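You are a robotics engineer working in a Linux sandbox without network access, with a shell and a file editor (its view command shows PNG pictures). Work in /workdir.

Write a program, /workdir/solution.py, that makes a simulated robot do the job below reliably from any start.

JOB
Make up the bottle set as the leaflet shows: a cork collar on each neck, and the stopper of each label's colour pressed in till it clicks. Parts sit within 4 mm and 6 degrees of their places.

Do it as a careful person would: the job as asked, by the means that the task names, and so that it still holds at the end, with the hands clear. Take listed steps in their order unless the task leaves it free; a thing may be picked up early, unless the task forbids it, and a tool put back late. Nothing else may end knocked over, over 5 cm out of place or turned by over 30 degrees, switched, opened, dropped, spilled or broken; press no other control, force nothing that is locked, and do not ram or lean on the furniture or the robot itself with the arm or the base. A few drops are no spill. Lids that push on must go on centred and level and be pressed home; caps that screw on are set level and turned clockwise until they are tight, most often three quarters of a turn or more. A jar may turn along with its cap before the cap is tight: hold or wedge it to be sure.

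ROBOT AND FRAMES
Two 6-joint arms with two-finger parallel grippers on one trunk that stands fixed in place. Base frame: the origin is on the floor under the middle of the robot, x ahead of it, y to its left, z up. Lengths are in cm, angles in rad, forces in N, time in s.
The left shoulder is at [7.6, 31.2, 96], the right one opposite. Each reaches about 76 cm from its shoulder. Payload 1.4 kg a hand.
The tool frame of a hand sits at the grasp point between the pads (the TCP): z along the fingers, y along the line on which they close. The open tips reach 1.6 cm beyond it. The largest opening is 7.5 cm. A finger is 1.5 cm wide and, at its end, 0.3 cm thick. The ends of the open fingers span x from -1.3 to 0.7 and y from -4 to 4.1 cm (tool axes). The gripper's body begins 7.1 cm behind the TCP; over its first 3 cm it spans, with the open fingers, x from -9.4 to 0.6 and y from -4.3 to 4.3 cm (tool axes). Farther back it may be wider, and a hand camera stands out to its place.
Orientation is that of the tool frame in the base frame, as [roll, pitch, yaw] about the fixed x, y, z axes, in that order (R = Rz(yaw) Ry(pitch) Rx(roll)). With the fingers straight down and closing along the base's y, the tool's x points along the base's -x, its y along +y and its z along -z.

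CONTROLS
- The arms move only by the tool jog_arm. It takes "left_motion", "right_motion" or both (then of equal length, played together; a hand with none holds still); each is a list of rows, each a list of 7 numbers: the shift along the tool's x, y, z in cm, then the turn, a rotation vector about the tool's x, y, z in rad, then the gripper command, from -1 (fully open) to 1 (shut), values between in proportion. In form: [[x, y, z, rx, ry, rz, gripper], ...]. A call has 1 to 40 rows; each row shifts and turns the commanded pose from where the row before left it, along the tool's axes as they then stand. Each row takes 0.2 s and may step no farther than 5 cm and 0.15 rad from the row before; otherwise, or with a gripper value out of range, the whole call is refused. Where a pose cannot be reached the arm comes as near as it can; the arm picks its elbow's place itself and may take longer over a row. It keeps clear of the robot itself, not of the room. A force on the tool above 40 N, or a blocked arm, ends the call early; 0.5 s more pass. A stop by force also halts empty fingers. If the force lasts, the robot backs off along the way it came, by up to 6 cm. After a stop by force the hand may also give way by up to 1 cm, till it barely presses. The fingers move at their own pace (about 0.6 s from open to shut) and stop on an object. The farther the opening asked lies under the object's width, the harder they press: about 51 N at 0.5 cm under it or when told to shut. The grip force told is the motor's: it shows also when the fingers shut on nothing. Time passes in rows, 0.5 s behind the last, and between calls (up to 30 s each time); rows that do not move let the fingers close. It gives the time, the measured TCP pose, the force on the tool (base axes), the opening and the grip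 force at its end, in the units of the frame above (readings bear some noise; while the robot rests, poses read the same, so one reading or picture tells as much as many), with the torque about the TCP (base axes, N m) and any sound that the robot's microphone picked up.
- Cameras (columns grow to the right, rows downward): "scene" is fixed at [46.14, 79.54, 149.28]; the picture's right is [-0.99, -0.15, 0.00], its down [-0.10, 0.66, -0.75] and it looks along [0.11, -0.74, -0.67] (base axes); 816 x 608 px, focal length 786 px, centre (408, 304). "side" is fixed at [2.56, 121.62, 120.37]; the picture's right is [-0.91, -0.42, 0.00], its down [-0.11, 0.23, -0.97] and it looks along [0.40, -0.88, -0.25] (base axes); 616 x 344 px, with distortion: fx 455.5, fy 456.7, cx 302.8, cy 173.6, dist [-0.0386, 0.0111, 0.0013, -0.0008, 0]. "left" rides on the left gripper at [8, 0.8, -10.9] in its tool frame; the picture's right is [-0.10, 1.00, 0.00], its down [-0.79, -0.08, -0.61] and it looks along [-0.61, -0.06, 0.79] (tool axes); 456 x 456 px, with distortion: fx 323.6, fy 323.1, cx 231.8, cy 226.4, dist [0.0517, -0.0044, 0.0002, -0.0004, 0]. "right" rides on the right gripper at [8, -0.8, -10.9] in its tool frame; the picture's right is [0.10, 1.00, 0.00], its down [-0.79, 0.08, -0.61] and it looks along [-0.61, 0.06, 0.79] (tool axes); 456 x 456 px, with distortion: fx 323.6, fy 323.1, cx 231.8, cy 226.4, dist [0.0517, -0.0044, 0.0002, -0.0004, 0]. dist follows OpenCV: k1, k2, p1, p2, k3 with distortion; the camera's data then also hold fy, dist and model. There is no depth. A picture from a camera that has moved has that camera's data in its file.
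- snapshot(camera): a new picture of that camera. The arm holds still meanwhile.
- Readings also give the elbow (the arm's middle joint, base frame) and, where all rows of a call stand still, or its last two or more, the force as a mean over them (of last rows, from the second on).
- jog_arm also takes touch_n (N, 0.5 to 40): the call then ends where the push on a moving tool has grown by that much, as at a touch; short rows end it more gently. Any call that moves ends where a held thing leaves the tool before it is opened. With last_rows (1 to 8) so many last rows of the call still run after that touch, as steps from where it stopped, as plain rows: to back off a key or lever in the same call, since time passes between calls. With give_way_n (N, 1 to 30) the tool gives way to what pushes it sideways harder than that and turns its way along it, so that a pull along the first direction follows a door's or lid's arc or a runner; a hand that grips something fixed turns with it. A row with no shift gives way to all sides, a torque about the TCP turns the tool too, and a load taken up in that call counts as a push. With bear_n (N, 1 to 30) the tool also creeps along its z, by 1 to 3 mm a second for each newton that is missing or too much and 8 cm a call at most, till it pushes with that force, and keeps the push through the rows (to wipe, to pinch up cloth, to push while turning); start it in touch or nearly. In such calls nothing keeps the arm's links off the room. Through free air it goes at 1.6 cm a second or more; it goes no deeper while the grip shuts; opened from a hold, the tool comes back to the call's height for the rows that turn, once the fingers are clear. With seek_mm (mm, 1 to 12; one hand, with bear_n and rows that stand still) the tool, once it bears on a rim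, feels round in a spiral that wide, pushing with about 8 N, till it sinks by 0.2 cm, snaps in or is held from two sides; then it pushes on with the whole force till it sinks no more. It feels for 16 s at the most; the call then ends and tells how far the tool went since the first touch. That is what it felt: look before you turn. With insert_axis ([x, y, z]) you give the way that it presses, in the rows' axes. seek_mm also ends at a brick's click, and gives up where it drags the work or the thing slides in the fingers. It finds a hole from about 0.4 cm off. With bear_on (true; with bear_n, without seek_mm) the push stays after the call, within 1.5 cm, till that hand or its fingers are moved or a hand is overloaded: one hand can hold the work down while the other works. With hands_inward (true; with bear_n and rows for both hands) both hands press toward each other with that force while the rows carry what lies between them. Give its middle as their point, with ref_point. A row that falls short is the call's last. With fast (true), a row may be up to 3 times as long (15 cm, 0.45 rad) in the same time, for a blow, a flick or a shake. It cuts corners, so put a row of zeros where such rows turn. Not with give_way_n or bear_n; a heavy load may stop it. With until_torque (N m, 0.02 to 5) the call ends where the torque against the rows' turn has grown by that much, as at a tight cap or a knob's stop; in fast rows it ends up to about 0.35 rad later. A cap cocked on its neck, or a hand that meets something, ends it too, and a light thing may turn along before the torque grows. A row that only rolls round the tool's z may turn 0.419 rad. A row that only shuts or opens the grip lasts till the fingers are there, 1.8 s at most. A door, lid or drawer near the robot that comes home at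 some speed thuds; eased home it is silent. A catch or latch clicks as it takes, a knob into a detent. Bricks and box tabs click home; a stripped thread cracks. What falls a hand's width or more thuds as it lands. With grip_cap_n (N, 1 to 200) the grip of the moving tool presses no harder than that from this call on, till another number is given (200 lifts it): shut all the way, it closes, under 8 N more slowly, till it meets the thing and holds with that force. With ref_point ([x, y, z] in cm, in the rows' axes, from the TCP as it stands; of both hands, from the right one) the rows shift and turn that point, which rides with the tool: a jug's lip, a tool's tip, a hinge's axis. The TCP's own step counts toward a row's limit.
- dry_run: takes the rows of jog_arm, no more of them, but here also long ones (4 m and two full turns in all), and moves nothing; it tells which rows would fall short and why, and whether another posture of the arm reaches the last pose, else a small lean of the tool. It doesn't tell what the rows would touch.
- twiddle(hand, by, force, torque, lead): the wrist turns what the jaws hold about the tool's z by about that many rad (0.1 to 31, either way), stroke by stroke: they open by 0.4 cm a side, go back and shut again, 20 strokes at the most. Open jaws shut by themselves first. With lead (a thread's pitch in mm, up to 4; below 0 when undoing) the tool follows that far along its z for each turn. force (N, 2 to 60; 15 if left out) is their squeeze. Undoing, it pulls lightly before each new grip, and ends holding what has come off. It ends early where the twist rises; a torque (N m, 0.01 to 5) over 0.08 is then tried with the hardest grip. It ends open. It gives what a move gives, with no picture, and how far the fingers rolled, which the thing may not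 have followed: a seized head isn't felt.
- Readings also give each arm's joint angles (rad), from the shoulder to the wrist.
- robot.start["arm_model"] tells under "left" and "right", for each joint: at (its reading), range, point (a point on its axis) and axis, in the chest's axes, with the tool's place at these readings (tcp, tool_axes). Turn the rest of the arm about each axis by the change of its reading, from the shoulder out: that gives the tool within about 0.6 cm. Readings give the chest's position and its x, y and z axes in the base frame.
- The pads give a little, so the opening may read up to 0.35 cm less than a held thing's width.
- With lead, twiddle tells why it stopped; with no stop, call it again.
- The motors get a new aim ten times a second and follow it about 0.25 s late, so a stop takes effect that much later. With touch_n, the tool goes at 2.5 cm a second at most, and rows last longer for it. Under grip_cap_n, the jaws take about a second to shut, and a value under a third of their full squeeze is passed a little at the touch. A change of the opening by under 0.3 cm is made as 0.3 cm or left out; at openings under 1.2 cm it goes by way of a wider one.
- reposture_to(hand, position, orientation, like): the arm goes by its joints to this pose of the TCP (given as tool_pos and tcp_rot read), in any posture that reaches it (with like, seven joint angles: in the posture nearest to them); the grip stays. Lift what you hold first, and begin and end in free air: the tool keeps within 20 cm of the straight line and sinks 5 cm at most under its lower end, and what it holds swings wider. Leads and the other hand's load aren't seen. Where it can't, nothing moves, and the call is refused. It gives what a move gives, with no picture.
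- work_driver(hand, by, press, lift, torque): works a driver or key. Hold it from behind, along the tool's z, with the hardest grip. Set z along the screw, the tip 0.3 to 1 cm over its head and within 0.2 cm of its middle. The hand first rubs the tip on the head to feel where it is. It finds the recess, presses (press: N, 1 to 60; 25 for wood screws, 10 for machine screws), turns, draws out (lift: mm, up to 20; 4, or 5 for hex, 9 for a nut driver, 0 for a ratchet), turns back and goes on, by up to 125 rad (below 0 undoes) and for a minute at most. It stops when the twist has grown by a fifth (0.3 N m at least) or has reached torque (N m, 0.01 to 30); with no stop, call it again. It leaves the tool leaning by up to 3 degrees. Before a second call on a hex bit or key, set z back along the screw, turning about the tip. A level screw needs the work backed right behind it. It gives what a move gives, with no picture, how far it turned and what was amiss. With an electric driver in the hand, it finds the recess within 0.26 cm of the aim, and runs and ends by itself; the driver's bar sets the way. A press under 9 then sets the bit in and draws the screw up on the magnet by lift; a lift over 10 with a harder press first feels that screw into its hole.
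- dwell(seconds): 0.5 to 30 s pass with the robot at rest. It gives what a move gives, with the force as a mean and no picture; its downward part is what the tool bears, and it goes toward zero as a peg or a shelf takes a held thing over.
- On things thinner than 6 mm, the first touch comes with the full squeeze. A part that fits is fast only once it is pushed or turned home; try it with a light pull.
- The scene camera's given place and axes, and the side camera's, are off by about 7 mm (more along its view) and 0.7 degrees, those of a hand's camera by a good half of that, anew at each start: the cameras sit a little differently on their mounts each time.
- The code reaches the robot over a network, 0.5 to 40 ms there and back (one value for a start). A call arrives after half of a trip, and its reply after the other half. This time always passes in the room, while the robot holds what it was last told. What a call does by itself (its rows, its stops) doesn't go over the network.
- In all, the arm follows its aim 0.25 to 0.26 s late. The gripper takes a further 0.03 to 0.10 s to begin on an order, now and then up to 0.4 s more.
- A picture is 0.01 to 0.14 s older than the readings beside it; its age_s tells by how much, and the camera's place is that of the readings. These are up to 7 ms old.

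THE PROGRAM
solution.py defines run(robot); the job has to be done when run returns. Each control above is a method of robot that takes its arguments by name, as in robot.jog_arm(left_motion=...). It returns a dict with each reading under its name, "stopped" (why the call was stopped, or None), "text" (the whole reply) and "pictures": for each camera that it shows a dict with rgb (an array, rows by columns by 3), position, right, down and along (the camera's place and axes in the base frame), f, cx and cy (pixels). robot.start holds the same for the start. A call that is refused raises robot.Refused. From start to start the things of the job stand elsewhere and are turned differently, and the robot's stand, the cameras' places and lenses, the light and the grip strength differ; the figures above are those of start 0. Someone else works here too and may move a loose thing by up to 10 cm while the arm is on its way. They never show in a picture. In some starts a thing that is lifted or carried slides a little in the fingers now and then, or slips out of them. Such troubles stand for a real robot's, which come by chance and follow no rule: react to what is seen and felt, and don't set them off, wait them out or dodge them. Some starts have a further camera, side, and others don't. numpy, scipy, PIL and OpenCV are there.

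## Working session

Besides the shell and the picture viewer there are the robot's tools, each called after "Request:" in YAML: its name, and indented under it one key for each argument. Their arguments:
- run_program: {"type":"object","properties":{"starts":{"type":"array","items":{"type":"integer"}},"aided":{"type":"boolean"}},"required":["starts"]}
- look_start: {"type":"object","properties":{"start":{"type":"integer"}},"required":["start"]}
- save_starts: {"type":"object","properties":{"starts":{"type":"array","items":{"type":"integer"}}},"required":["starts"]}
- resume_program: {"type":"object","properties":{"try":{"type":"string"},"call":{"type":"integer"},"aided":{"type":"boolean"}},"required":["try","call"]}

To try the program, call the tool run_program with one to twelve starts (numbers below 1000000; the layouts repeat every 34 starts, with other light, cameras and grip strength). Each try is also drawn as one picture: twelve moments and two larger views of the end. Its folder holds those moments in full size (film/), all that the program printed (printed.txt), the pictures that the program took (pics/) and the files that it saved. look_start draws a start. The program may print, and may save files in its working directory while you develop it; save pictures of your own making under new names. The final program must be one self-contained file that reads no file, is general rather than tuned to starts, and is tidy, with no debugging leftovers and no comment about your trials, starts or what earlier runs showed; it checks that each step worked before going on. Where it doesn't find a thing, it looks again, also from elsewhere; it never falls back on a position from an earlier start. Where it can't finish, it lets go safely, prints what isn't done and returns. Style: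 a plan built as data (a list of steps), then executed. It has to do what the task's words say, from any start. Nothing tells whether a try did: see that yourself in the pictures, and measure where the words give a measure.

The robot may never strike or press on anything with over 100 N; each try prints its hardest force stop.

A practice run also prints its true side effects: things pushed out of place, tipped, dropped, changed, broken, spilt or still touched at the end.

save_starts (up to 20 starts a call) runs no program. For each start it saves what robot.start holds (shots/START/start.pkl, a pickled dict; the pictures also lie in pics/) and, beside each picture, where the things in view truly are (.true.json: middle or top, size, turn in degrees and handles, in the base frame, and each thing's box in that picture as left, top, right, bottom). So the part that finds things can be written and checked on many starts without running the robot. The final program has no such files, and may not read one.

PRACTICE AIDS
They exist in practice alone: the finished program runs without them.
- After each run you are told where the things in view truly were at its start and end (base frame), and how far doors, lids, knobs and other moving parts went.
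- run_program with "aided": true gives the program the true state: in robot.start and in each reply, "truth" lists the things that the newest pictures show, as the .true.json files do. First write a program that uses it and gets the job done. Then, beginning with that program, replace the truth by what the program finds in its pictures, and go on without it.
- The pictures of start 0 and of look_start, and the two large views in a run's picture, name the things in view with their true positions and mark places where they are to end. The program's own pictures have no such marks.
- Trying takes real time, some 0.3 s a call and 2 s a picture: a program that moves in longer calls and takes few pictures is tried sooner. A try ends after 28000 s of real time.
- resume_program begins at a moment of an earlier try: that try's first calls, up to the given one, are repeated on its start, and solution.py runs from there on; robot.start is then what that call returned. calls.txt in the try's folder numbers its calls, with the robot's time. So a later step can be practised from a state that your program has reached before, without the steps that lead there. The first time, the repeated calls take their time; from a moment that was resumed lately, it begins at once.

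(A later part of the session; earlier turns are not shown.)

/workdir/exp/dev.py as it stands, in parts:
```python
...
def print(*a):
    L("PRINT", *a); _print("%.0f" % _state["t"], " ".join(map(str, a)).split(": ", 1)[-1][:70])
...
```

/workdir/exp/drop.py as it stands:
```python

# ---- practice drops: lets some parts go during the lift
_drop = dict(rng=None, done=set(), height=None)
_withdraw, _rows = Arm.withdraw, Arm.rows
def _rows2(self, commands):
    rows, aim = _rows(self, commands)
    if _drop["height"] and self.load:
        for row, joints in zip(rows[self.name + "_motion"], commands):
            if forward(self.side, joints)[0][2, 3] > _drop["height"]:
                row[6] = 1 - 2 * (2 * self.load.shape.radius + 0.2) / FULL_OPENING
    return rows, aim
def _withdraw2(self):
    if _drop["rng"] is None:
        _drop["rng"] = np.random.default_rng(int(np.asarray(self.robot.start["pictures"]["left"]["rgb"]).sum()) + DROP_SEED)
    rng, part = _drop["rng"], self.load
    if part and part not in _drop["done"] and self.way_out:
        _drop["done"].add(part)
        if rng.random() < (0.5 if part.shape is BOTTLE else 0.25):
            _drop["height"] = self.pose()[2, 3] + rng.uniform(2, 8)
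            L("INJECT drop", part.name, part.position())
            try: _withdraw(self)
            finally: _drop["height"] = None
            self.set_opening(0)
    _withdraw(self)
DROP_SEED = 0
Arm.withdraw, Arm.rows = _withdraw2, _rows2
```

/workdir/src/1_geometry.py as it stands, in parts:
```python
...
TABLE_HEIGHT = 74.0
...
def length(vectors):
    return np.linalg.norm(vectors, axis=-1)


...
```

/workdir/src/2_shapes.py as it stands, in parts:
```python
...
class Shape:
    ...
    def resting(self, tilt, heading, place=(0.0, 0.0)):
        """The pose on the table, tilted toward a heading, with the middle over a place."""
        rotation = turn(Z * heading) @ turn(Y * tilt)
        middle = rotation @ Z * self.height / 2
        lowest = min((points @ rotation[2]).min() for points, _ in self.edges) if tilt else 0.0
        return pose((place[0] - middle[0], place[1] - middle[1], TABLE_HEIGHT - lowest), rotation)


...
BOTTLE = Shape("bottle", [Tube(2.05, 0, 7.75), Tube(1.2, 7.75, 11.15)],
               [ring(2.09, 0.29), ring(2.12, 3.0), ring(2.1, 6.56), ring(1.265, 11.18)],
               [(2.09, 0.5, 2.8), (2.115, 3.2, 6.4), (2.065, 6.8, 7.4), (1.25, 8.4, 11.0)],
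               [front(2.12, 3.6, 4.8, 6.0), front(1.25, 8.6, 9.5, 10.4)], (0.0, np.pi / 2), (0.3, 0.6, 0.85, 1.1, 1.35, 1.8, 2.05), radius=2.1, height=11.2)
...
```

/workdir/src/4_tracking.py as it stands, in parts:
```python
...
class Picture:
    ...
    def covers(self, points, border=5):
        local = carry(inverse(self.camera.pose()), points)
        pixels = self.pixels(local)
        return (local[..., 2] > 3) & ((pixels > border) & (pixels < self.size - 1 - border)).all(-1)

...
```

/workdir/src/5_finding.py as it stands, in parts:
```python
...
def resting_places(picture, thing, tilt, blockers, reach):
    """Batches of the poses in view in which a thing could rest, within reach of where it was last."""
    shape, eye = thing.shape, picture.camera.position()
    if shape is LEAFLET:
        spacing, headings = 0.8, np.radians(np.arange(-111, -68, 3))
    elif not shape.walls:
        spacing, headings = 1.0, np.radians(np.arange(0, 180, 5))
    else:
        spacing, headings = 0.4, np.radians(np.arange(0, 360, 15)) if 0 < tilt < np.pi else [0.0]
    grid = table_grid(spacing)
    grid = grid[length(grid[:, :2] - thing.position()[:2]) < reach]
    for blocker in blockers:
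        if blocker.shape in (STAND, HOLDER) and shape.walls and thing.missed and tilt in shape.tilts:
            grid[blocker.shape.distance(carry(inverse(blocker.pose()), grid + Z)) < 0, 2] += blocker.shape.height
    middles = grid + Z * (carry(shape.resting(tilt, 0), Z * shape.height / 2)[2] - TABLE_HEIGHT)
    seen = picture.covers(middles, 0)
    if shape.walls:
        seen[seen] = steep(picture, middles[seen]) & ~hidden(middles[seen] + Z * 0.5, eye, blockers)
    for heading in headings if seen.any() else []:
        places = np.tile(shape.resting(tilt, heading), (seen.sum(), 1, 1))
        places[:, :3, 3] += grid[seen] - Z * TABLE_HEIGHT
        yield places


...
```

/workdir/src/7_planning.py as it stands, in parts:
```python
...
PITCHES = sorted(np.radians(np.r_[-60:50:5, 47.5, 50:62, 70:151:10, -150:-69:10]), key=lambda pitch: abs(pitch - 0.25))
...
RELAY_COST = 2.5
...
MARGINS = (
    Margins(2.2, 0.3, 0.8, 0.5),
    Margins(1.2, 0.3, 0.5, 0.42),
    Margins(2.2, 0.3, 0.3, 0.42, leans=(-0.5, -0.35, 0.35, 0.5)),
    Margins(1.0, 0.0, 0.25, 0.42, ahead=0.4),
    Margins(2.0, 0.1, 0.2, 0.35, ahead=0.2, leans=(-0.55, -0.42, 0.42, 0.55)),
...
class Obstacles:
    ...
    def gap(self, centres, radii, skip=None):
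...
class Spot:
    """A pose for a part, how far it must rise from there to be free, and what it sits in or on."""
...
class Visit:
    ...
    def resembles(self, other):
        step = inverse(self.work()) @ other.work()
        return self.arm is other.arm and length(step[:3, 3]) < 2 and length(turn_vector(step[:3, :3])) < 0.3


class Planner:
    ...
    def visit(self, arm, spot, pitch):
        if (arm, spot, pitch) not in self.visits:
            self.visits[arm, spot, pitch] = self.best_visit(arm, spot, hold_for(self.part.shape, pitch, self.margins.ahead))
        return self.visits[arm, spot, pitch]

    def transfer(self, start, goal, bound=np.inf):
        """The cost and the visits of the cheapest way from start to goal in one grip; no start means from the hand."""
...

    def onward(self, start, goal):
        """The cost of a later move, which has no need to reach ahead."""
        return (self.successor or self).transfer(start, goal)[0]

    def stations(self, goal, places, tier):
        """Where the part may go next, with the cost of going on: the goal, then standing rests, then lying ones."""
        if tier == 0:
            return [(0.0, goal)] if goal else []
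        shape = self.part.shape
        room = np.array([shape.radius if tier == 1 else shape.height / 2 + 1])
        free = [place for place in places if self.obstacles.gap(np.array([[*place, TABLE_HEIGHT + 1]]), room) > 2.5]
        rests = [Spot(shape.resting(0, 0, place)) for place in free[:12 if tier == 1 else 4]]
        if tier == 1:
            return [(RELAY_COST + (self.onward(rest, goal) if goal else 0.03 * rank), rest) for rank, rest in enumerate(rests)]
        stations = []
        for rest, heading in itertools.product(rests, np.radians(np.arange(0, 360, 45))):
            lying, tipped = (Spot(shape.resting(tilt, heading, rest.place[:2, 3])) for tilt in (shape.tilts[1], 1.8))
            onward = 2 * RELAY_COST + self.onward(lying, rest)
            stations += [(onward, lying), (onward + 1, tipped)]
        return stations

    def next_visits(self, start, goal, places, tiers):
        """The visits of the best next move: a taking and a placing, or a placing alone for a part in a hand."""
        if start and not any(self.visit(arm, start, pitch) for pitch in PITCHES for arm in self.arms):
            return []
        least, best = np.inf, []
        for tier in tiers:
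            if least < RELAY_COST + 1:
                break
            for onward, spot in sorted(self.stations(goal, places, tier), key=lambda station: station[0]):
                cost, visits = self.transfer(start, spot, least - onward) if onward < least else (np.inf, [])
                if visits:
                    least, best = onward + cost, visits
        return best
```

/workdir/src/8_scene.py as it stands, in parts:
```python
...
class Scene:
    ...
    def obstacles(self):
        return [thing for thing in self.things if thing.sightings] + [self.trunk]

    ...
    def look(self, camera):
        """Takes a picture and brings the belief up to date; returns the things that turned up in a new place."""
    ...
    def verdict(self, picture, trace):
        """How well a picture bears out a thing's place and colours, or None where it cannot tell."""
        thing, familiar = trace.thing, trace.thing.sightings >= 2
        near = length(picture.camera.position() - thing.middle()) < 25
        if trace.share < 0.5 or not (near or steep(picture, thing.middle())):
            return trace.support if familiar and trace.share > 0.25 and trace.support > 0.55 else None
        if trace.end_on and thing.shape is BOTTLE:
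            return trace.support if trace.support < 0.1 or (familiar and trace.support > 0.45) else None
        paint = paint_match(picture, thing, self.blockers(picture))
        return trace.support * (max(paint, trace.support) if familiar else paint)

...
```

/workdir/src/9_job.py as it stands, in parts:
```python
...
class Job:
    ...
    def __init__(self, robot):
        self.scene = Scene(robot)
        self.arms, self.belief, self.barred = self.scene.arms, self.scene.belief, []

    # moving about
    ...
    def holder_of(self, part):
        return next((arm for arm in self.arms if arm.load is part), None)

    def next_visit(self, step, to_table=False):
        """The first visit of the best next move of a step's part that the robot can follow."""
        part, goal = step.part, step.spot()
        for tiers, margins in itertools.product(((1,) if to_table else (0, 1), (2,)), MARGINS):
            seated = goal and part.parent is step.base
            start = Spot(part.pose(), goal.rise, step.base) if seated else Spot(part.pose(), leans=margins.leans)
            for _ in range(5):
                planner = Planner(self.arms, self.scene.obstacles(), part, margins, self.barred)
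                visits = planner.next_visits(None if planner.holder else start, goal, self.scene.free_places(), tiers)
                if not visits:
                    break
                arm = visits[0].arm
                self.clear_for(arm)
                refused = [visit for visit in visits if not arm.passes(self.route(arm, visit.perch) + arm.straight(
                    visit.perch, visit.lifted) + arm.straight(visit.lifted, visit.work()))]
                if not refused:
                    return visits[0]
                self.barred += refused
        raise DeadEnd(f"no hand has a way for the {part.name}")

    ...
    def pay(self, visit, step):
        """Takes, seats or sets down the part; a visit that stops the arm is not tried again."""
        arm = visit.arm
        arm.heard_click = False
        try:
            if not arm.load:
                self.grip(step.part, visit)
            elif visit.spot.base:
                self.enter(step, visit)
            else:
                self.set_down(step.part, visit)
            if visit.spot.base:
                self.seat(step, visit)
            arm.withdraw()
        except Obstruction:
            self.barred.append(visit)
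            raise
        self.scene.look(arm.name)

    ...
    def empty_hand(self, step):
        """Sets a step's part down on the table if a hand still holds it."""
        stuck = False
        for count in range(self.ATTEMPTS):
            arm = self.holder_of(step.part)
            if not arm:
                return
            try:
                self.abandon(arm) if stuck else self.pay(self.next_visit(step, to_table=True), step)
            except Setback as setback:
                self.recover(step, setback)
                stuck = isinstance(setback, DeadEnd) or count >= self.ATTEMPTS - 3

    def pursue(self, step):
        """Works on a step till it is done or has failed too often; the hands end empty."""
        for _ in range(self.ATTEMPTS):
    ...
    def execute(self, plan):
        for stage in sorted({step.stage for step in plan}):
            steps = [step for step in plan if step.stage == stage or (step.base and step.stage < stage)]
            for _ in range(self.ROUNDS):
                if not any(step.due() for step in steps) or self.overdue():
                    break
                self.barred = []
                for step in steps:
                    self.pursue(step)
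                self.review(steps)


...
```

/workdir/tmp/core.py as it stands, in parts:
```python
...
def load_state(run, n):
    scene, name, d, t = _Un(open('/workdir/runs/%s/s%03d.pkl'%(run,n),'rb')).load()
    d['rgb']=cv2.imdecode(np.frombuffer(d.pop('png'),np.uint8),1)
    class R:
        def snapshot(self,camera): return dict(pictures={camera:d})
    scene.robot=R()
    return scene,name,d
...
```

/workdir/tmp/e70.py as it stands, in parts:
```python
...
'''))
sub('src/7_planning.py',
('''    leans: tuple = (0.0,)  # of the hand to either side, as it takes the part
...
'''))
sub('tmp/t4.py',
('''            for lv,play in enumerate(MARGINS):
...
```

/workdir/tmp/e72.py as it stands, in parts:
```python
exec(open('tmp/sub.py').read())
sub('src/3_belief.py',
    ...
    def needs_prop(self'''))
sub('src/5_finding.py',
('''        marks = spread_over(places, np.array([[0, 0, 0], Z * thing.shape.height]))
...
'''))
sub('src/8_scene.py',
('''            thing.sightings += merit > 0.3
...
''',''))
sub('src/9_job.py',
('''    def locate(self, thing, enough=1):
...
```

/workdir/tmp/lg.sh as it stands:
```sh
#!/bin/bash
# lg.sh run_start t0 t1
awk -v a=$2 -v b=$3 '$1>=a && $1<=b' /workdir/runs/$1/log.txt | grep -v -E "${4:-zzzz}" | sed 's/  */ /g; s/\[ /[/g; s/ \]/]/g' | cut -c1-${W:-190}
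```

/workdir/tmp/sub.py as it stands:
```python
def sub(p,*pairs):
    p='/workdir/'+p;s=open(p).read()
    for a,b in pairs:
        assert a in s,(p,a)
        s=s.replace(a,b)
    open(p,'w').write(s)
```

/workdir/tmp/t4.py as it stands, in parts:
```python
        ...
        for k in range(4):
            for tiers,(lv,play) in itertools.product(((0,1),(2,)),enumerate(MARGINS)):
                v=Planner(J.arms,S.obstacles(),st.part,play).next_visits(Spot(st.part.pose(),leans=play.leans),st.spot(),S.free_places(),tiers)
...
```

View /workdir/tmp/a.png

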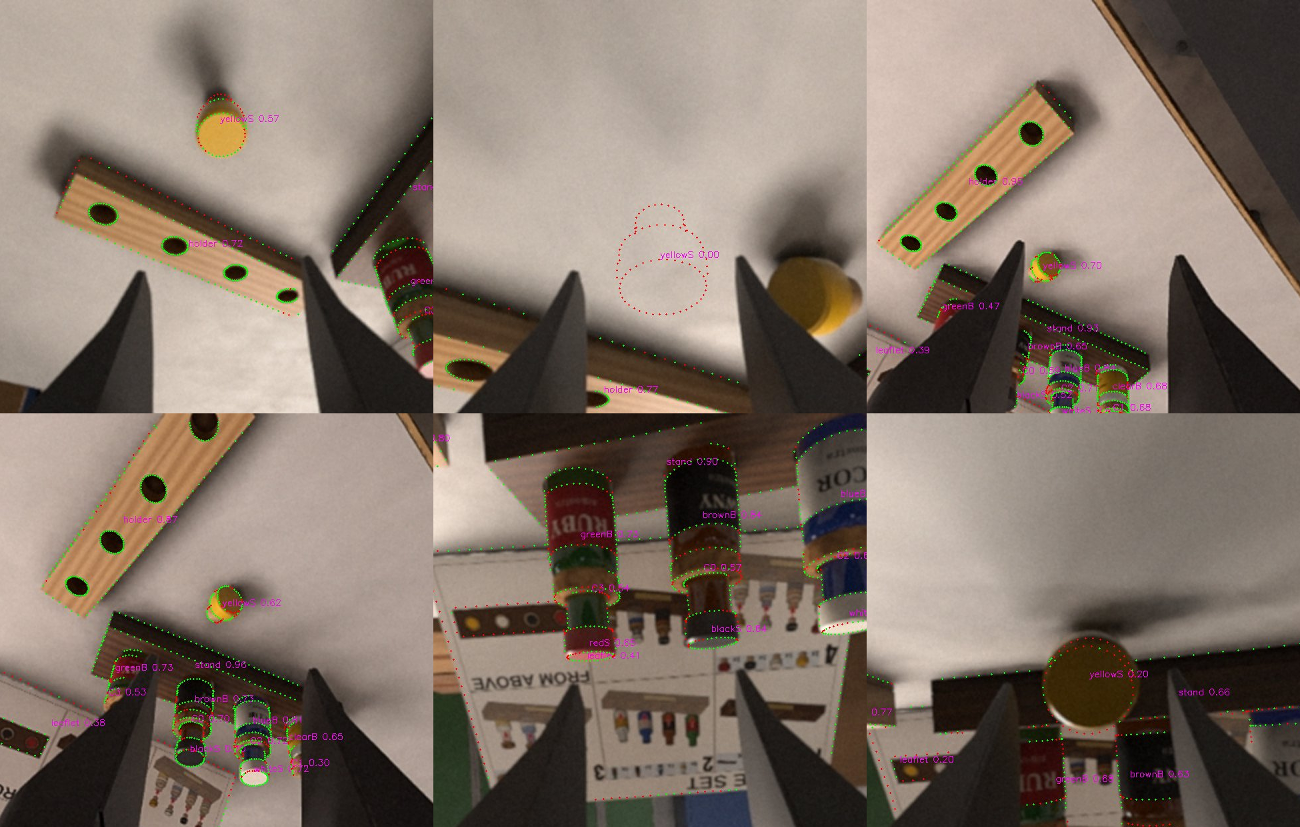

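```bash
cd /workdir; (W=175 tmp/lg.sh 023_start38 75 345 "lean_to|glide|set_open|TEXT|miss|line_up|sink|DOUBT|hold \[" | sed 's/look \([0-9]*\) \([a-z]*\).*NEW/look \1 \2 NEW/' | grep -E "NEW|VISIT|PRINT|INJ"; echo; W=175 tmp/lg.sh 023_start38 760 950 "lean_to|glide|set_open|TEXT|miss|line_up|sink|DOUBT|hold \[" | sed 's/look \([0-9]*\) \([a-z]*\).*NEW/look \1 \2 NEW/' | grep -E "NEW|VISIT|PRINT|INJ") | sed 's/stand the clear bottle in its hole/SCB/; s/press the black stopper into the brown bottle/PBS/'; grep VISIT runs/023_start38/log.txt | awk '{printf "%s:%s ",$1,$NF}'
```

```text
 77.6 INJECT drop clear bottle [43.46 30.23 74.]
 81.7 PRINT SCB: the clear bottle slipped from the left hand
 87.7 look 11 scene NEW clearB[42.83 3
 98.0 VISIT SCB left take pitch 30 cost 0.0 drop 0.0 open 6.4 ahead -0.0 lean -0 at [42.95 30.22 73.86] q [-0.02 0.35 2.25 0.05 1.57 0.15] cpu 3
 110.7 PRINT SCB: the clear bottle slipped from the left hand
 117.9 look 15 scene NEW clearB[43.5 3
 130.5 look 16 right NEW clearB[41.47 34.5 76.95]tilt73
 143.4 look 17 left NEW clearB[43.09 37.66 76.12]tilt90
 143.4 VISIT SCB left take pitch 130 cost 3.1 drop 0.0 open 6.4 ahead -0.0 lean 0 at [40.45 32.73 76.12] q [-0.04 0.52 2.19 0.06 2.14 1.02] cpu 
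 193.9 VISIT SCB left held pitch 130 cost 0.8 drop 0.0 open 6.4 ahead 0.0 lean -0 at [42. 25.6 76.12] q [0.03 0.65 1.91 0.58 0.86 -1.44] cpu 133
 254.7 VISIT SCB right take pitch -45 cost 1.6 drop 0.0 open 6.4 ahead -0.0 lean -10 at [41.75 25.44 76.12] q [0.85 1.1 1.17 0.18 1.11 -0.65] cp
 270.2 VISIT SCB right held pitch -45 cost 1.0 drop 0.0 open 6.4 ahead 0.0 lean 0 at [51.6 -5.73 74.8] q [0.16 1.05 1.28 0.7 0.73 1.75] cpu 140
 301.3 VISIT stand the blue bottle in its hole left take pitch 20 cost 0.0 drop 0.0 open 6.4 ahead 0.0 lean 0 at [47.13 2.72 74.] q [0.57 0.84 1.35 0.63 1.56 0.14] cpu 142
 314.5 VISIT stand the blue bottle in its hole left held pitch 20 cost 0.1 drop 0.0 open 6.4 ahead -0.2 lean -0 at [43.99 -6.13 74.8] q [0.75 0.96 1.09 0.76 1.58 0.19] cpu 144

 761.8 INJECT drop black stopper [51.33 -40.63 74.]
 765.5 PRINT PBS: the black stopper slipped from the right hand
 770.9 look 96 right NEW blackS[52.84 -40.12 75.37]tilt71
 777.0 VISIT PBS right take pitch 100 cost 0.1 drop 0.0 open 5.3 ahead -0.0 lean 0 at [51.3 -40.34 74.82] q [-0.26 0.83 1.59 0.29 1.3
 819.4 VISIT PBS right held pitch 99 cost 0.1 drop 0.0 open 5.3 ahead 0.0 lean -0 at [37. 13.39 74.82] q [0.9 1.09 1.04 0.63 1.21 -0.
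 873.3 VISIT PBS left take pitch 25 cost 0.8 drop 0.0 open 5.3 ahead -0.0 lean 0 at [37.17 13.61 74.82] q [-0.09 0.77 2.18 0.25 0.75 
 885.4 PRINT PBS: the hand did not get down to the black stopper
 891.5 VISIT PBS left take pitch 45 cost 0.6 drop 0.0 open 5.3 ahead -0.0 lean 0 at [37.17 13.57 74.82] q [0.05 0.59 2.21 0.32 1.09 1
 906.5 VISIT PBS left held pitch 47 cost 0.2 drop 0.0 open 5.3 ahead 0.3 lean -0 at [36.41 -6.44 84.12] q [0.86 0.34 2.04 -0.03 1.57 
 938.3 VISIT press the red stopper into the green bottle left take pitch 15 cost 0.0 drop 0.0 open 5.3 ahead -0.0 lean 0 at [37.52 6.7 74.] q [0.61 0.62 1.86 0.43 1.52 0.02] c
68.3:28 98.0:37 143.4:102 193.9:133 254.7:139 270.2:140 301.3:142 314.5:144 347.2:149 382.0:159 399.5:159 437.8:161 468.3:164 479.4:165 510.0:169 524.9:170 552.4:174 567.4:176 586.7:180 604.3:182 626.5:187 641.9:188 665.7:190 679.6:191 706.3:193 723.1:196 749.8:198 777.0:297 819.4:344 873.3:346 891.5:348 906.5:351 938.3:353 952.5:357 
```

```bash
cd /workdir/tmp; export OMP_NUM_THREADS=1 OPENBLAS_NUM_THREADS=1; cat > t18.py <<'E'
from core import *
import warnings,traceback
warnings.simplefilter('error')
for n in range(15,34):
    S,name,d=load_state('023_start38',n)
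    try: S.look(name)
    except Exception as e:
        tb=e.__traceback__
        while tb.tb_frame.f_code.co_name!='rough_merits': tb=tb.tb_next
        l=tb.tb_frame.f_locals;print(n,name,l['thing'].name,l['own_eye'],l['eye'],len(l['places']),l['places'][len(l['places'])//2]);break
E
python3 t18.py; cd ..; for s in 39 42; do grep -B3 "PRINT.*not to be seen" runs/023_start$s/log.txt | grep -E "look|PRINT" | cut -c1-170; done;  grep -B3 "PRINT.*not to be seen" runs/022_start32/log.txt | grep -E "look|PRINT" | cut -c1-170
```

```text
19 left clear bottle [ 0.906 -0.     9.198] [36.006 25.663 80.252] 40 [[ 0.922 -0.311 -0.231 37.292]
 [-0.044  0.507 -0.861 33.621]
 [ 0.385  0.804  0.454 75.731]
 [ 0.     0.     0.     1.   ]]
 408.8 look 58 right C1:0.00! 
 408.8 PRINT put a collar on the blue bottle: the cork collar is not to be seen
 107.1 look 12 left clearB:0.07! 
 107.1 PRINT stand the clear bottle in its hole: the clear bottle is not to be seen
 525.5 look 72 left C2:0.00! 
 525.5 PRINT put a collar on the green bottle: the cork collar is not to be seen
 307.8 look 50 left C1:0.02! 
 307.8 PRINT put a collar on the green bottle: the cork collar is not to be seenException ignored in: <_io.FileIO name='/workdir/runs/023_start38/s015.pkl' mode='rb' closefd=True>
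Traceback (most recent call last):
  File "/workdir/tmp/core.py", line 21, in load_state
    scene, name, d, t = _Un(open('/workdir/runs/%s/s%03d.pkl'%(run,n),'rb')).load()
ResourceWarning: unclosed file <_io.BufferedReader name='/workdir/runs/023_start38/s015.pkl'>
Exception ignored in: <_io.FileIO name='/workdir/runs/023_start38/s016.pkl' mode='rb' closefd=True>
Traceback (most recent call last):
  File "/workdir/tmp/core.py", line 21, in load_state
    scene, name, d, t = _Un(open('/workdir/runs/%s/s%03d.pkl'%(run,n),'rb')).load()
ResourceWarning: unclosed file <_io.BufferedReader name='/workdir/runs/023_start38/s016.pkl'>
Exception ignored in: <_io.FileIO name='/workdir/runs/023_start38/s017.pkl' mode='rb' closefd=True>
Traceback (most recent call last):
  File "/workdir/tmp/core.py", line 21, in load_state
    scene, name, d, t = _Un(open('/workdir/runs/%s/s%03d.pkl'%(run,n),'rb')).load()
ResourceWarning: unclosed file <_io.BufferedReader name='/workdir/runs/023_start38/s017.pkl'>
Exception ignored in: <_io.FileIO name='/workdir/runs/023_start38/s018.pkl' mode='rb' closefd=True>
Traceback (most recent call last):
  File "/workdir/tmp/core.py", line 21, in load_state
    scene, name, d, t = _Un(open('/workdir/runs/%s/s%03d.pkl'%(run,n),'rb')).load()
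ResourceWarning: unclosed file <_io.BufferedReader name='/workdir/runs/023_start38/s018.pkl'>
Exception ignored in: <_io.FileIO name='/workdir/runs/023_start38/s019.pkl' mode='rb' closefd=True>
Traceback (most recent call last):
  File "/workdir/tmp/core.py", line 21, in load_state
    scene, name, d, t = _Un(open('/workdir/runs/%s/s%03d.pkl'%(run,n),'rb')).load()
ResourceWarning: unclosed file <_io.BufferedReader name='/workdir/runs/023_start38/s019.pkl'>
```

```bash
cd /workdir; cat > tmp/e73.py <<'E'
exec(open('tmp/sub.py').read())
s=open('src/7_planning.py').read()
i=s.index('    def onward(self')
s=s[:i]+'''    def stations(self, goal, places, tier):
        """Where the part may go next, each with its toll and the later move that it must allow.

        Tier 0 is the goal, tier 1 are standing rests, and tier 2 lying ones, for a part that has to be turned over.
        """
        if tier == 0:
            return [(0.0, goal, None)] if goal else []
        shape = self.part.shape
        room = np.array([shape.radius if tier == 1 else shape.height / 2 + 1])
        free = [place for place in places if self.obstacles.gap(np.array([[*place, TABLE_HEIGHT + 1]]), room) > 2.5]
        rests = [Spot(shape.resting(0, 0, place)) for place in free[:12 if tier == 1 else 4]]
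        if tier == 1:
            return [(RELAY_COST + 0.03 * rank, rest, goal and (rest, goal)) for rank, rest in enumerate(rests)]
        stations = []
        for rest, heading in itertools.product(rests, np.radians(np.arange(0, 360, 45))):
            lying, tipped = (Spot(shape.resting(tilt, heading, rest.place[:2, 3])) for tilt in (shape.tilts[1], 1.8))
            stations += [(2 * RELAY_COST, lying, (lying, rest)), (2 * RELAY_COST + 1, tipped, (lying, rest))]
        return stations

    def next_visits(self, start, goal, places, tiers):
        """The visits of the best next move: a taking and a placing, or a placing alone for a part in a hand."""
        if start and not any(self.visit(arm, start, pitch) for pitch in PITCHES for arm in self.arms):
            return []
        least, best = np.inf, []
        for tier in tiers:
            if least < (0, RELAY_COST + 1, np.inf)[tier]:
                break
            for toll, spot, later in self.stations(goal, places, tier):
                cost, visits = self.transfer(start, spot, least - toll)
                if visits and later:
                    cost += (self.successor or self).transfer(*later, least - toll - cost)[0]
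                if toll + cost < least:
                    least, best = toll + cost, visits
        return best


'''
open('src/7_planning.py','w').write(s)
sub('src/9_job.py',
('''        part, goal = step.part, step.spot()
        for tiers, margins in itertools.product(((1,) if to_table else (0, 1), (2,)), MARGINS):
''','''        part, goal = step.part, step.spot()
        choices = [(1,) if to_table else (0, 1), (2,)] if self.holder_of(part) else [(0, 1, 2)]
        for tiers, margins in itertools.product(choices, MARGINS):
'''),
('''        """Takes, seats or sets down the part; a visit that stops the arm is not tried again."""''',
'''        """Takes, seats or sets down the part; a visit that stops the arm or fails twice is not tried again."""'''),
('''        except Obstruction:
            self.barred.append(visit)
            raise
''','''        except Setback as setback:
            if isinstance(setback, Obstruction) or any(visit.resembles(other) for other in self.failed):
                self.barred.append(visit)
            self.failed.append(visit)
            raise
'''),
('''        self.arms, self.belief, self.barred = self.scene.arms, self.scene.belief, []
''','''        self.arms, self.belief = self.scene.arms, self.scene.belief
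        self.failed, self.barred = [], []
'''),
('''                self.barred = []
''','''                self.failed, self.barred = [], []
'''))
sub('src/5_finding.py',
('''    seen = picture.covers(middles, 0)
''','''    seen = picture.covers(middles, 0) & (length(middles - eye) > shape.height / 2 + 3)
'''))
sub('src/8_scene.py',
('''        if trace.end_on and thing.shape is BOTTLE:
''','''        if trace.end_on and (thing.shape is BOTTLE or (familiar and trace.support < 0.45)):
'''))
sub('tmp/t4.py',('itertools.product(((0,1),(2,)),enumerate(MARGINS))','itertools.product(((0,1,2),),enumerate(MARGINS))'))
E
python3 tmp/e73.py; ./build.sh exp/dev.py exp/drop.py; cd tmp; export OMP_NUM_THREADS=1 OPENBLAS_NUM_THREADS=1; (python3 t4.py 27:-1.5 27:0 0:-1.5 0 1 2 3 4 5 6 7 8 9 10 11 12 13 14 15 > o1.txt &  python3 t4.py 16 17 18 19 20 21 22 23 24 25 26 28 29 30 31 32 33 > o2.txt; wait); cat o1.txt o2.txt
```

```text
2121 solution.py
27:-1.5 F:r+51(2)>67,-20 F:r+57*4(5)L-32>47,-5 l+52 l+40 l+35 l+45 r+40 r+35 l+35 l+30 r+30 r+35 r+45 l+30 7s
27:0 F:r+50>67,-20 F:r+56*2(4)L-29>47,-5 l+48 l+40 l+30 l+40 r+35 r+30 l+30 l+25 r+25 r+30 r+40 l+25 7s
0:-1.5 F:r+53*6(2)>47,0 l+35 l+30 l+20 l+40 r+40 l+45 l+48 l+20 l+35 r+50 l+30*2(5)L-20 l+20 10s
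0 F:r+52*1(2)>47,0 l+30 l+25 l+20 l+35 r+35 l+45 l+45 l+15 l+35 r+48 l+35(3) l+20 7s
1 l+15 l+15 r+15 l+5 l-20(2) r+20 r+15 r+15 l+35 r+20 r+15 r+15 18s
2 l+30 l+20 l+15 l+15 r+25 r+30 l+25 r+45 r+25 l+20 l+15 l+15 10s
3 F:r+50>62,-15 F:r+50>52,-10 l+15 l+25 l+15 l+15 r+30 r+40 r+51(2) l+40(2) l+15 l+35 l+48 l+35 22s
4 l+30 l+20 l+10 l+15 r+20 r+20 r+10 r+15 r+30 r+15 r+15 l+15 14s
5 l+15 l+15 l+15 l+15 r+25 r+35>37,0l+15 r+35 r+51 r+30 l+40 l+15 l+15 19s
6 l+15 l+15 l+15 l+15 r+25 r+35 l+20 l+15 l+10 r+35 l+15 r+30>32,5l+15 14s
7 l+20 l+15 l+15 l+15 r+15 r+25 l+15 r+30 r+10 r+15 r+20 l+25 14s
8 l+20 l+15 l+15 l+15 r+25 r+25 r+35 l+15 r+20 r+25 l+15 l+30 12s
9 F:r+51>47,0 l+30 l+25 l+20 l+45 r+35 l+30 r+40(2)>47,20l+20 l+20 r+35 l+25 l+20 l+20 9s
10 l+30 l+20 l+15 l+10 r+30 r+35 l+30 l+15 r+40 r+40 r+45 l+15 8s
11 l+15 l+15 l+15 l+15 l+15 l+20 l+15 l+20 r+25 l+10 l+15 l+20 9s
12 l+20 l+15 l+10 l+15 r+40 r+30 l+25 l+15 l+48(4)L-19 r+30 l+15 r+20 14s
13 l+30 l+20 l+15 l+15 l+35 r+30 r+15 r+15 r+40 r+25 r+15 l+15 9s
14 l+10 l+15 l+15 l+15 r+15 r+45 l+15 l+30 r+15 r+30 r+25 l+15 16s
15 l+15 l+15 l+25 l+15 r+15>42,5l+15 r+48 l+35 l+25 l+20 r+48 l+15 r+35 16s
16 l+15 l+15 l+15 l+15 r+25 r+35 l+15 l+45 l+25 l+15 l+35 l+20 13s
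17 F:r+55>47,5 l+30 l+25 l+25 l+25 l+30 l+35 r+25>42,10l+25 l+45 l+35 l+30 l+30 l+25 9s
18 l+5 l+15 l+15 l+15 r+15 r+15 r+30 l+0 r+15 r-10 l+25 l+20 17s
19 l+25 l+20 l+30 l+40 r+15 r+20 r+30 r+45 r+15 l+20 l+15 r+45 11s
20 l+35 l+30 l+15 l+20 r+45 l+48 l+30 r+15>42,0l+15 l+40 l+30 l+45 l+15 14s
21 l+30 l+25 r+30 l+15 r+40>47,0l+35 l+20 r+30 r+20 l+40 l+25 r+35 r+25 12s
22 l+15 l+15 l+15 l+10 l+15 r+20 r+15 r+10 r+35 l+15 r+61(4)L-19 r+15 17s
23 l+10 l+5 l+15 l+5 r+15 r-20(2) r+15 l+20 l+15 r+15 r-15(4) r+20 26s
24 l+15 l+15 l+10 l+25 r+25 l+15 l+15 l+30 l+20 r+40 l+55 l+25 12s
25 l+20 l+20 l+15 l+15 r+30 r+40 l+15 l+25(3) r+30 r+40 r+50 l+15 13s
26 l+15 l+20 l+15 l+15 l+15 l+25 l+20 l+15 r+25 l-5 l+15 l+51 12s
28 l+15 l+15 l+15 l+20 r+15 r+15 r+15 r+30 r+15 l+20 r+15 r+25 13s
29 l+10 l+15 l+15 l+10 r+45(2) r-20>42,0l+15 l+15 l+30 r+45 r-15(2)>37,0l+15 r+30 r+25 29s
30 r-10 l+15 l+10 r+5 r+15 r+15 r+10 r+10 r+20 r-10(2) r+15 r+20 20s
31 l+40 l+25 l+15 l+15 l+50 r+40 r+30 r+20 r+58 l+30 r+30 r+30 8s
32 l+20 l+15 l+15 l+15 l+20 l+25 l+35 l+48 l+35 l+15 l+15 l+15 8s
33 l+20 l+15 l+15 l+25 r+25 r+30 l+30 l+15 l+35 l+15 l+15 l+15 9s
```

```bash
cd /workdir; ls; wc -l src/*.py; cat build.sh
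```

```text
__pycache__
build.sh
exp
pics
runs
shots
solution.py
src
start0
tmp
   149 src/1_geometry.py
   180 src/2_shapes.py
   154 src/3_belief.py
   258 src/4_tracking.py
   149 src/5_finding.py
   229 src/6_arm.py
   245 src/7_planning.py
   158 src/8_scene.py
   460 src/9_job.py
  1982 total
#!/bin/bash
cd /workdir; cat src/[0-9]_*.py "$@" > solution.py; python3 -m py_compile solution.py && wc -l solution.py
```

```bash
cd /workdir; cat exp/dev.py; cat exp/drop.py; cat tmp/sum.py; cat tmp/lg.sh
```

```text
# ---- development logging
import time as _time, pickle as _pickle
_log = open("log.txt", "w")
_state = dict(n=0, t=0.0, job=None, truth={})
np.set_printoptions(precision=2, suppress=True, linewidth=200)
_print = print
def L(*a):
    _print("%6.1f" % _state["t"], *a, file=_log, flush=True)
def print(*a):
    L("PRINT", *a); _print("%.0f" % _state["t"], " ".join(map(str, a)).split(": ", 1)[-1][:70])
def _wrap(cls, name, before=None, after=None):
    f = getattr(cls, name)
    def g(self, *a, **k):
        if before: before(self, *a, **k)
        r = f(self, *a, **k)
        if after: after(self, r, *a, **k)
        return r
    setattr(cls, name, g)
def _took(self, r, reply):
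    _state["t"] = reply.get("t", _state["t"])
    heard = [l for l in reply["text"].splitlines() if l.startswith("heard")]
    if "out of reach" in reply["text"] or reply.get("stopped"): L("TEXT", reply["text"][:400].replace("\n", " | "))
    if heard or reply.get("stopped"): L("   ", self.name, heard, reply.get("stopped"))
_wrap(Arm, "take", after=_took)
_track = track
def track(picture, things, blockers, least=0.4):
    r = _track(picture, things, blockers, least)
    if _state["job"] and picture.camera.belief is _state["job"].belief:
        _state["pic"] = picture; _state.setdefault("traces", {}).update(r)
    return r
def _short(t): return t.name.replace(" bottle", "B").replace(" stopper", "S").replace("cork collar", "C%d" % (_state["job"].scene.collars.index(t) if t.shape is COLLAR else 0))
def _looked(self, r, camera):
    pic, traces = _state["pic"], _state.pop("traces", {})
    _state["n"] += 1
    L("look %d %s" % (_state["n"], camera), " ".join("%s:%.2f%s" % (_short(t), tr.support, "!" * int(t.missed)) for t, tr in traces.items() if tr.share > 0.3),
      "NEW " + " ".join("%s%s%s" % (_short(t), t.middle(), "" if t.pose()[2, 2] > 0.9 else "tilt%.0f" % np.degrees(np.arccos(t.pose()[2, 2]))) for t in r) if r else "")
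    for arm in self.arms:
        if arm.load and arm.name == camera:
            h = arm.load.local(); L("     hold", carry(h, Z * GRIP_HEIGHT[arm.load.shape.name]), "pitch %.1f" % np.degrees(np.arctan2(-h[0, 2], -h[2, 2])), "w", arm.width)
    sc = 2 if camera != "scene" else 1.5
    im = cv2.resize(pic.rgb, None, fx=sc, fy=sc, interpolation=cv2.INTER_CUBIC)[..., ::-1].copy()
    for t in self.things:
        if t.sightings:
            tr = Trace(pic, t, self.blockers(pic))
            if len(tr.points) > 3:
                tr.measure(2)
                for u, o, s in zip(tr.pixels, tr.offsets, tr.sharpness):
                    cv2.circle(im, tuple(((u + .5) * sc - .5).round().astype(int)), 1, (0, 255, 0) if s > .4 and abs(o) < 1 else (0, 0, 255), -1)
                cv2.putText(im, "%s %.2f" % (_short(t), tr.support), tuple((tr.pixels.mean(0) * sc).astype(int)), 0, .45, (255, 0, 255), 1)
    cv2.imwrite("o%03d.jpg" % _state["n"], im, [cv2.IMWRITE_JPEG_QUALITY, 85])
_wrap(Scene, "look", after=_looked)
_wrap(Thing, "doubt", before=lambda self: L("DOUBT", self.name))
_wrap(Linkage, "doubt", before=lambda self: L("DOUBT", self.side, self.joints))
def _made(self, r, robot): _state["job"] = self
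_wrap(Job, "__init__", after=_made)
def _surveyed(self, r):
    L("SURVEY plate %.2f" % self.scene.plate_evidence, "stand yaw %.0f" % np.degrees(np.arctan2(*self.scene.stand.pose()[1::-1, 0])), " ".join("%s%s*%d" % (_short(t), t.middle()[:2], t.sightings) for t in self.scene.things))
_wrap(Job, "survey", after=_surveyed)
def _visit(self, v, step, *a, **k):
    L("VISIT", step.words, v.arm.name, "held" if v.arm.load else "take", "pitch %.0f" % np.degrees(np.arctan2(-v.hold[0, 2], -v.hold[2, 2])), "cost %.1f drop %.1f open %.1f ahead %.1f lean %.0f" % (v.cost, v.drop, v.opening, -carry(inverse(v.hold), PINCH)[0], np.degrees(np.arcsin(v.work()[2, 1]))), "at", v.spot.place[:3, 3], "q", v.arm.linkage.solve(v.work()), "cpu %.0f" % _time.process_time())
    _state["step"] = step
_wrap(Job, "next_visit", after=_visit)
def _st(name):
    def after(self, r, *a, **k):
        st = _state.get("step")
        L("    ", name, "off", st.offset() if st and st.base and self.load else "", "F", np.array(self.reply[self.name + "_contact_force"]), "c-q", ((self.command - self.joints) * 1e3).round().astype(int), *(["arg", a[-1]] if name == "set_opening" else []), "w", self.width)
    _wrap(Arm, name, after=after)
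for _n in ("line_up", "sink", "lean_to", "set_opening"): _st(_n)
def _lined(self, r, point, goal, tol): L("      miss", self.crossing(point, goal)[0])
_wrap(Arm, "line_up", after=_lined)
def _glided(self, r, *goals, **k):
    e = inverse(goals[-1]) @ self.pose(); st = _state.get("step")
    L("     glide err", self.pose()[:3, 3] - goals[-1][:3, 3], "%.1fdeg" % np.degrees(length(turn_vector(e[:3, :3]))), "F", np.array(self.reply[self.name + "_contact_force"]), *(["off", st.offset()] if st and st.base and self.load and length(st.offset()) < 7 else []))
_wrap(Arm, "glide", after=_glided)
_run = run
def run(robot):
    _run(robot)
    j = _state["job"]
    L("END", [(a.name, j.belief.mean[a.linkage.terms[0]], a.extra_friction * 1e3) for a in j.arms])
    _print("end t=%.0f looks=%d cpu=%.0f" % (_state["t"], _state["n"], _time.process_time()))

# ---- recording for offline replay
import io as _io
_rec = []
def _record(self, r, reply):
    n = self.name
    _rec.append(dict(t=_state["t"], arm=n, c=self.command.copy(), q=self.joints.copy(), F=reply[n + "_contact_force"], M=reply[n + "_torque"], w=self.width,
                     load=self.load.shape.name if self.load else None, tag=_state.get("tag"), pose=self.pose()))
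_wrap(Arm, "take", after=_record)
for _n in ("line_up", "sink", "press", "ease", "set_opening", "glide", "sync"):
    _wrap(Arm, _n, before=lambda self, *a, _n=_n, **k: _state.update(tag=_n), after=lambda self, *a, **k: _state.update(tag=None))
class _Pick(_pickle.Pickler):
    def persistent_id(self, o):
        if o is _state["job"].scene.robot: return "None"
        if isinstance(o, dict) and "text" in o and "pictures" in o: return "None"
        if isinstance(o, (type, Shape)):
            for k, v in globals().items():
                if v is o and not k.startswith("_"): return k
_Pic = Picture.__init__
def _newpic(self, data, camera):
    _Pic(self, data, camera)
    job = _state["job"]
    if job:
        d = {k: v for k, v in data.items() if k != "rgb"}; d["png"] = cv2.imencode(".png", np.asarray(data["rgb"]))[1].tobytes()
        name = next(k for k, v in job.scene.cameras.items() if v is camera)
        with open("s%03d.pkl" % (_state["n"] + 1), "wb") as f: _Pick(f).dump((job.scene, name, d, _state["t"]))
Picture.__init__ = _newpic
_run2 = run
def run(robot):
    try: _run2(robot)
    finally: _pickle.dump(_rec, open("rec.pkl", "wb"))

# ---- practice drops: lets some parts go during the lift
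_drop = dict(rng=None, done=set(), height=None)
_withdraw, _rows = Arm.withdraw, Arm.rows
def _rows2(self, commands):
    rows, aim = _rows(self, commands)
    if _drop["height"] and self.load:
        for row, joints in zip(rows[self.name + "_motion"], commands):
            if forward(self.side, joints)[0][2, 3] > _drop["height"]:
                row[6] = 1 - 2 * (2 * self.load.shape.radius + 0.2) / FULL_OPENING
    return rows, aim
def _withdraw2(self):
    if _drop["rng"] is None:
        _drop["rng"] = np.random.default_rng(int(np.asarray(self.robot.start["pictures"]["left"]["rgb"]).sum()) + DROP_SEED)
    rng, part = _drop["rng"], self.load
    if part and part not in _drop["done"] and self.way_out:
        _drop["done"].add(part)
        if rng.random() < (0.5 if part.shape is BOTTLE else 0.25):
            _drop["height"] = self.pose()[2, 3] + rng.uniform(2, 8)
            L("INJECT drop", part.name, part.position())
            try: _withdraw(self)
            finally: _drop["height"] = None
            self.set_opening(0)
    _withdraw(self)
DROP_SEED = 0
Arm.withdraw, Arm.rows = _withdraw2, _rows2
import sys,glob,re
for d in sorted(glob.glob('/workdir/runs/%s_start*'%sys.argv[1]), key=lambda s:int(s.split('start')[-1])):
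    try: L=open(d+'/log.txt').read().splitlines()
    except Exception: continue
    n=lambda k:sum(k in l for l in L)
    print(d.split('/')[-1], 'visits',n('VISIT'),'sinks',n(' sink '),'doubt',n('DOUBT'),'looks',n(' look '),'end',L[-1][:6] if 'END' not in ''.join(L[-4:]) else [l for l in L if 'END' in l][0][:6])
    for l in L:
        if 'PRINT' in l: print('    ',l.replace('PRINT','')[:130])
#!/bin/bash
# lg.sh run_start t0 t1
awk -v a=$2 -v b=$3 '$1>=a && $1<=b' /workdir/runs/$1/log.txt | grep -v -E "${4:-zzzz}" | sed 's/  */ /g; s/\[ /[/g; s/ \]/]/g' | cut -c1-${W:-190}
```

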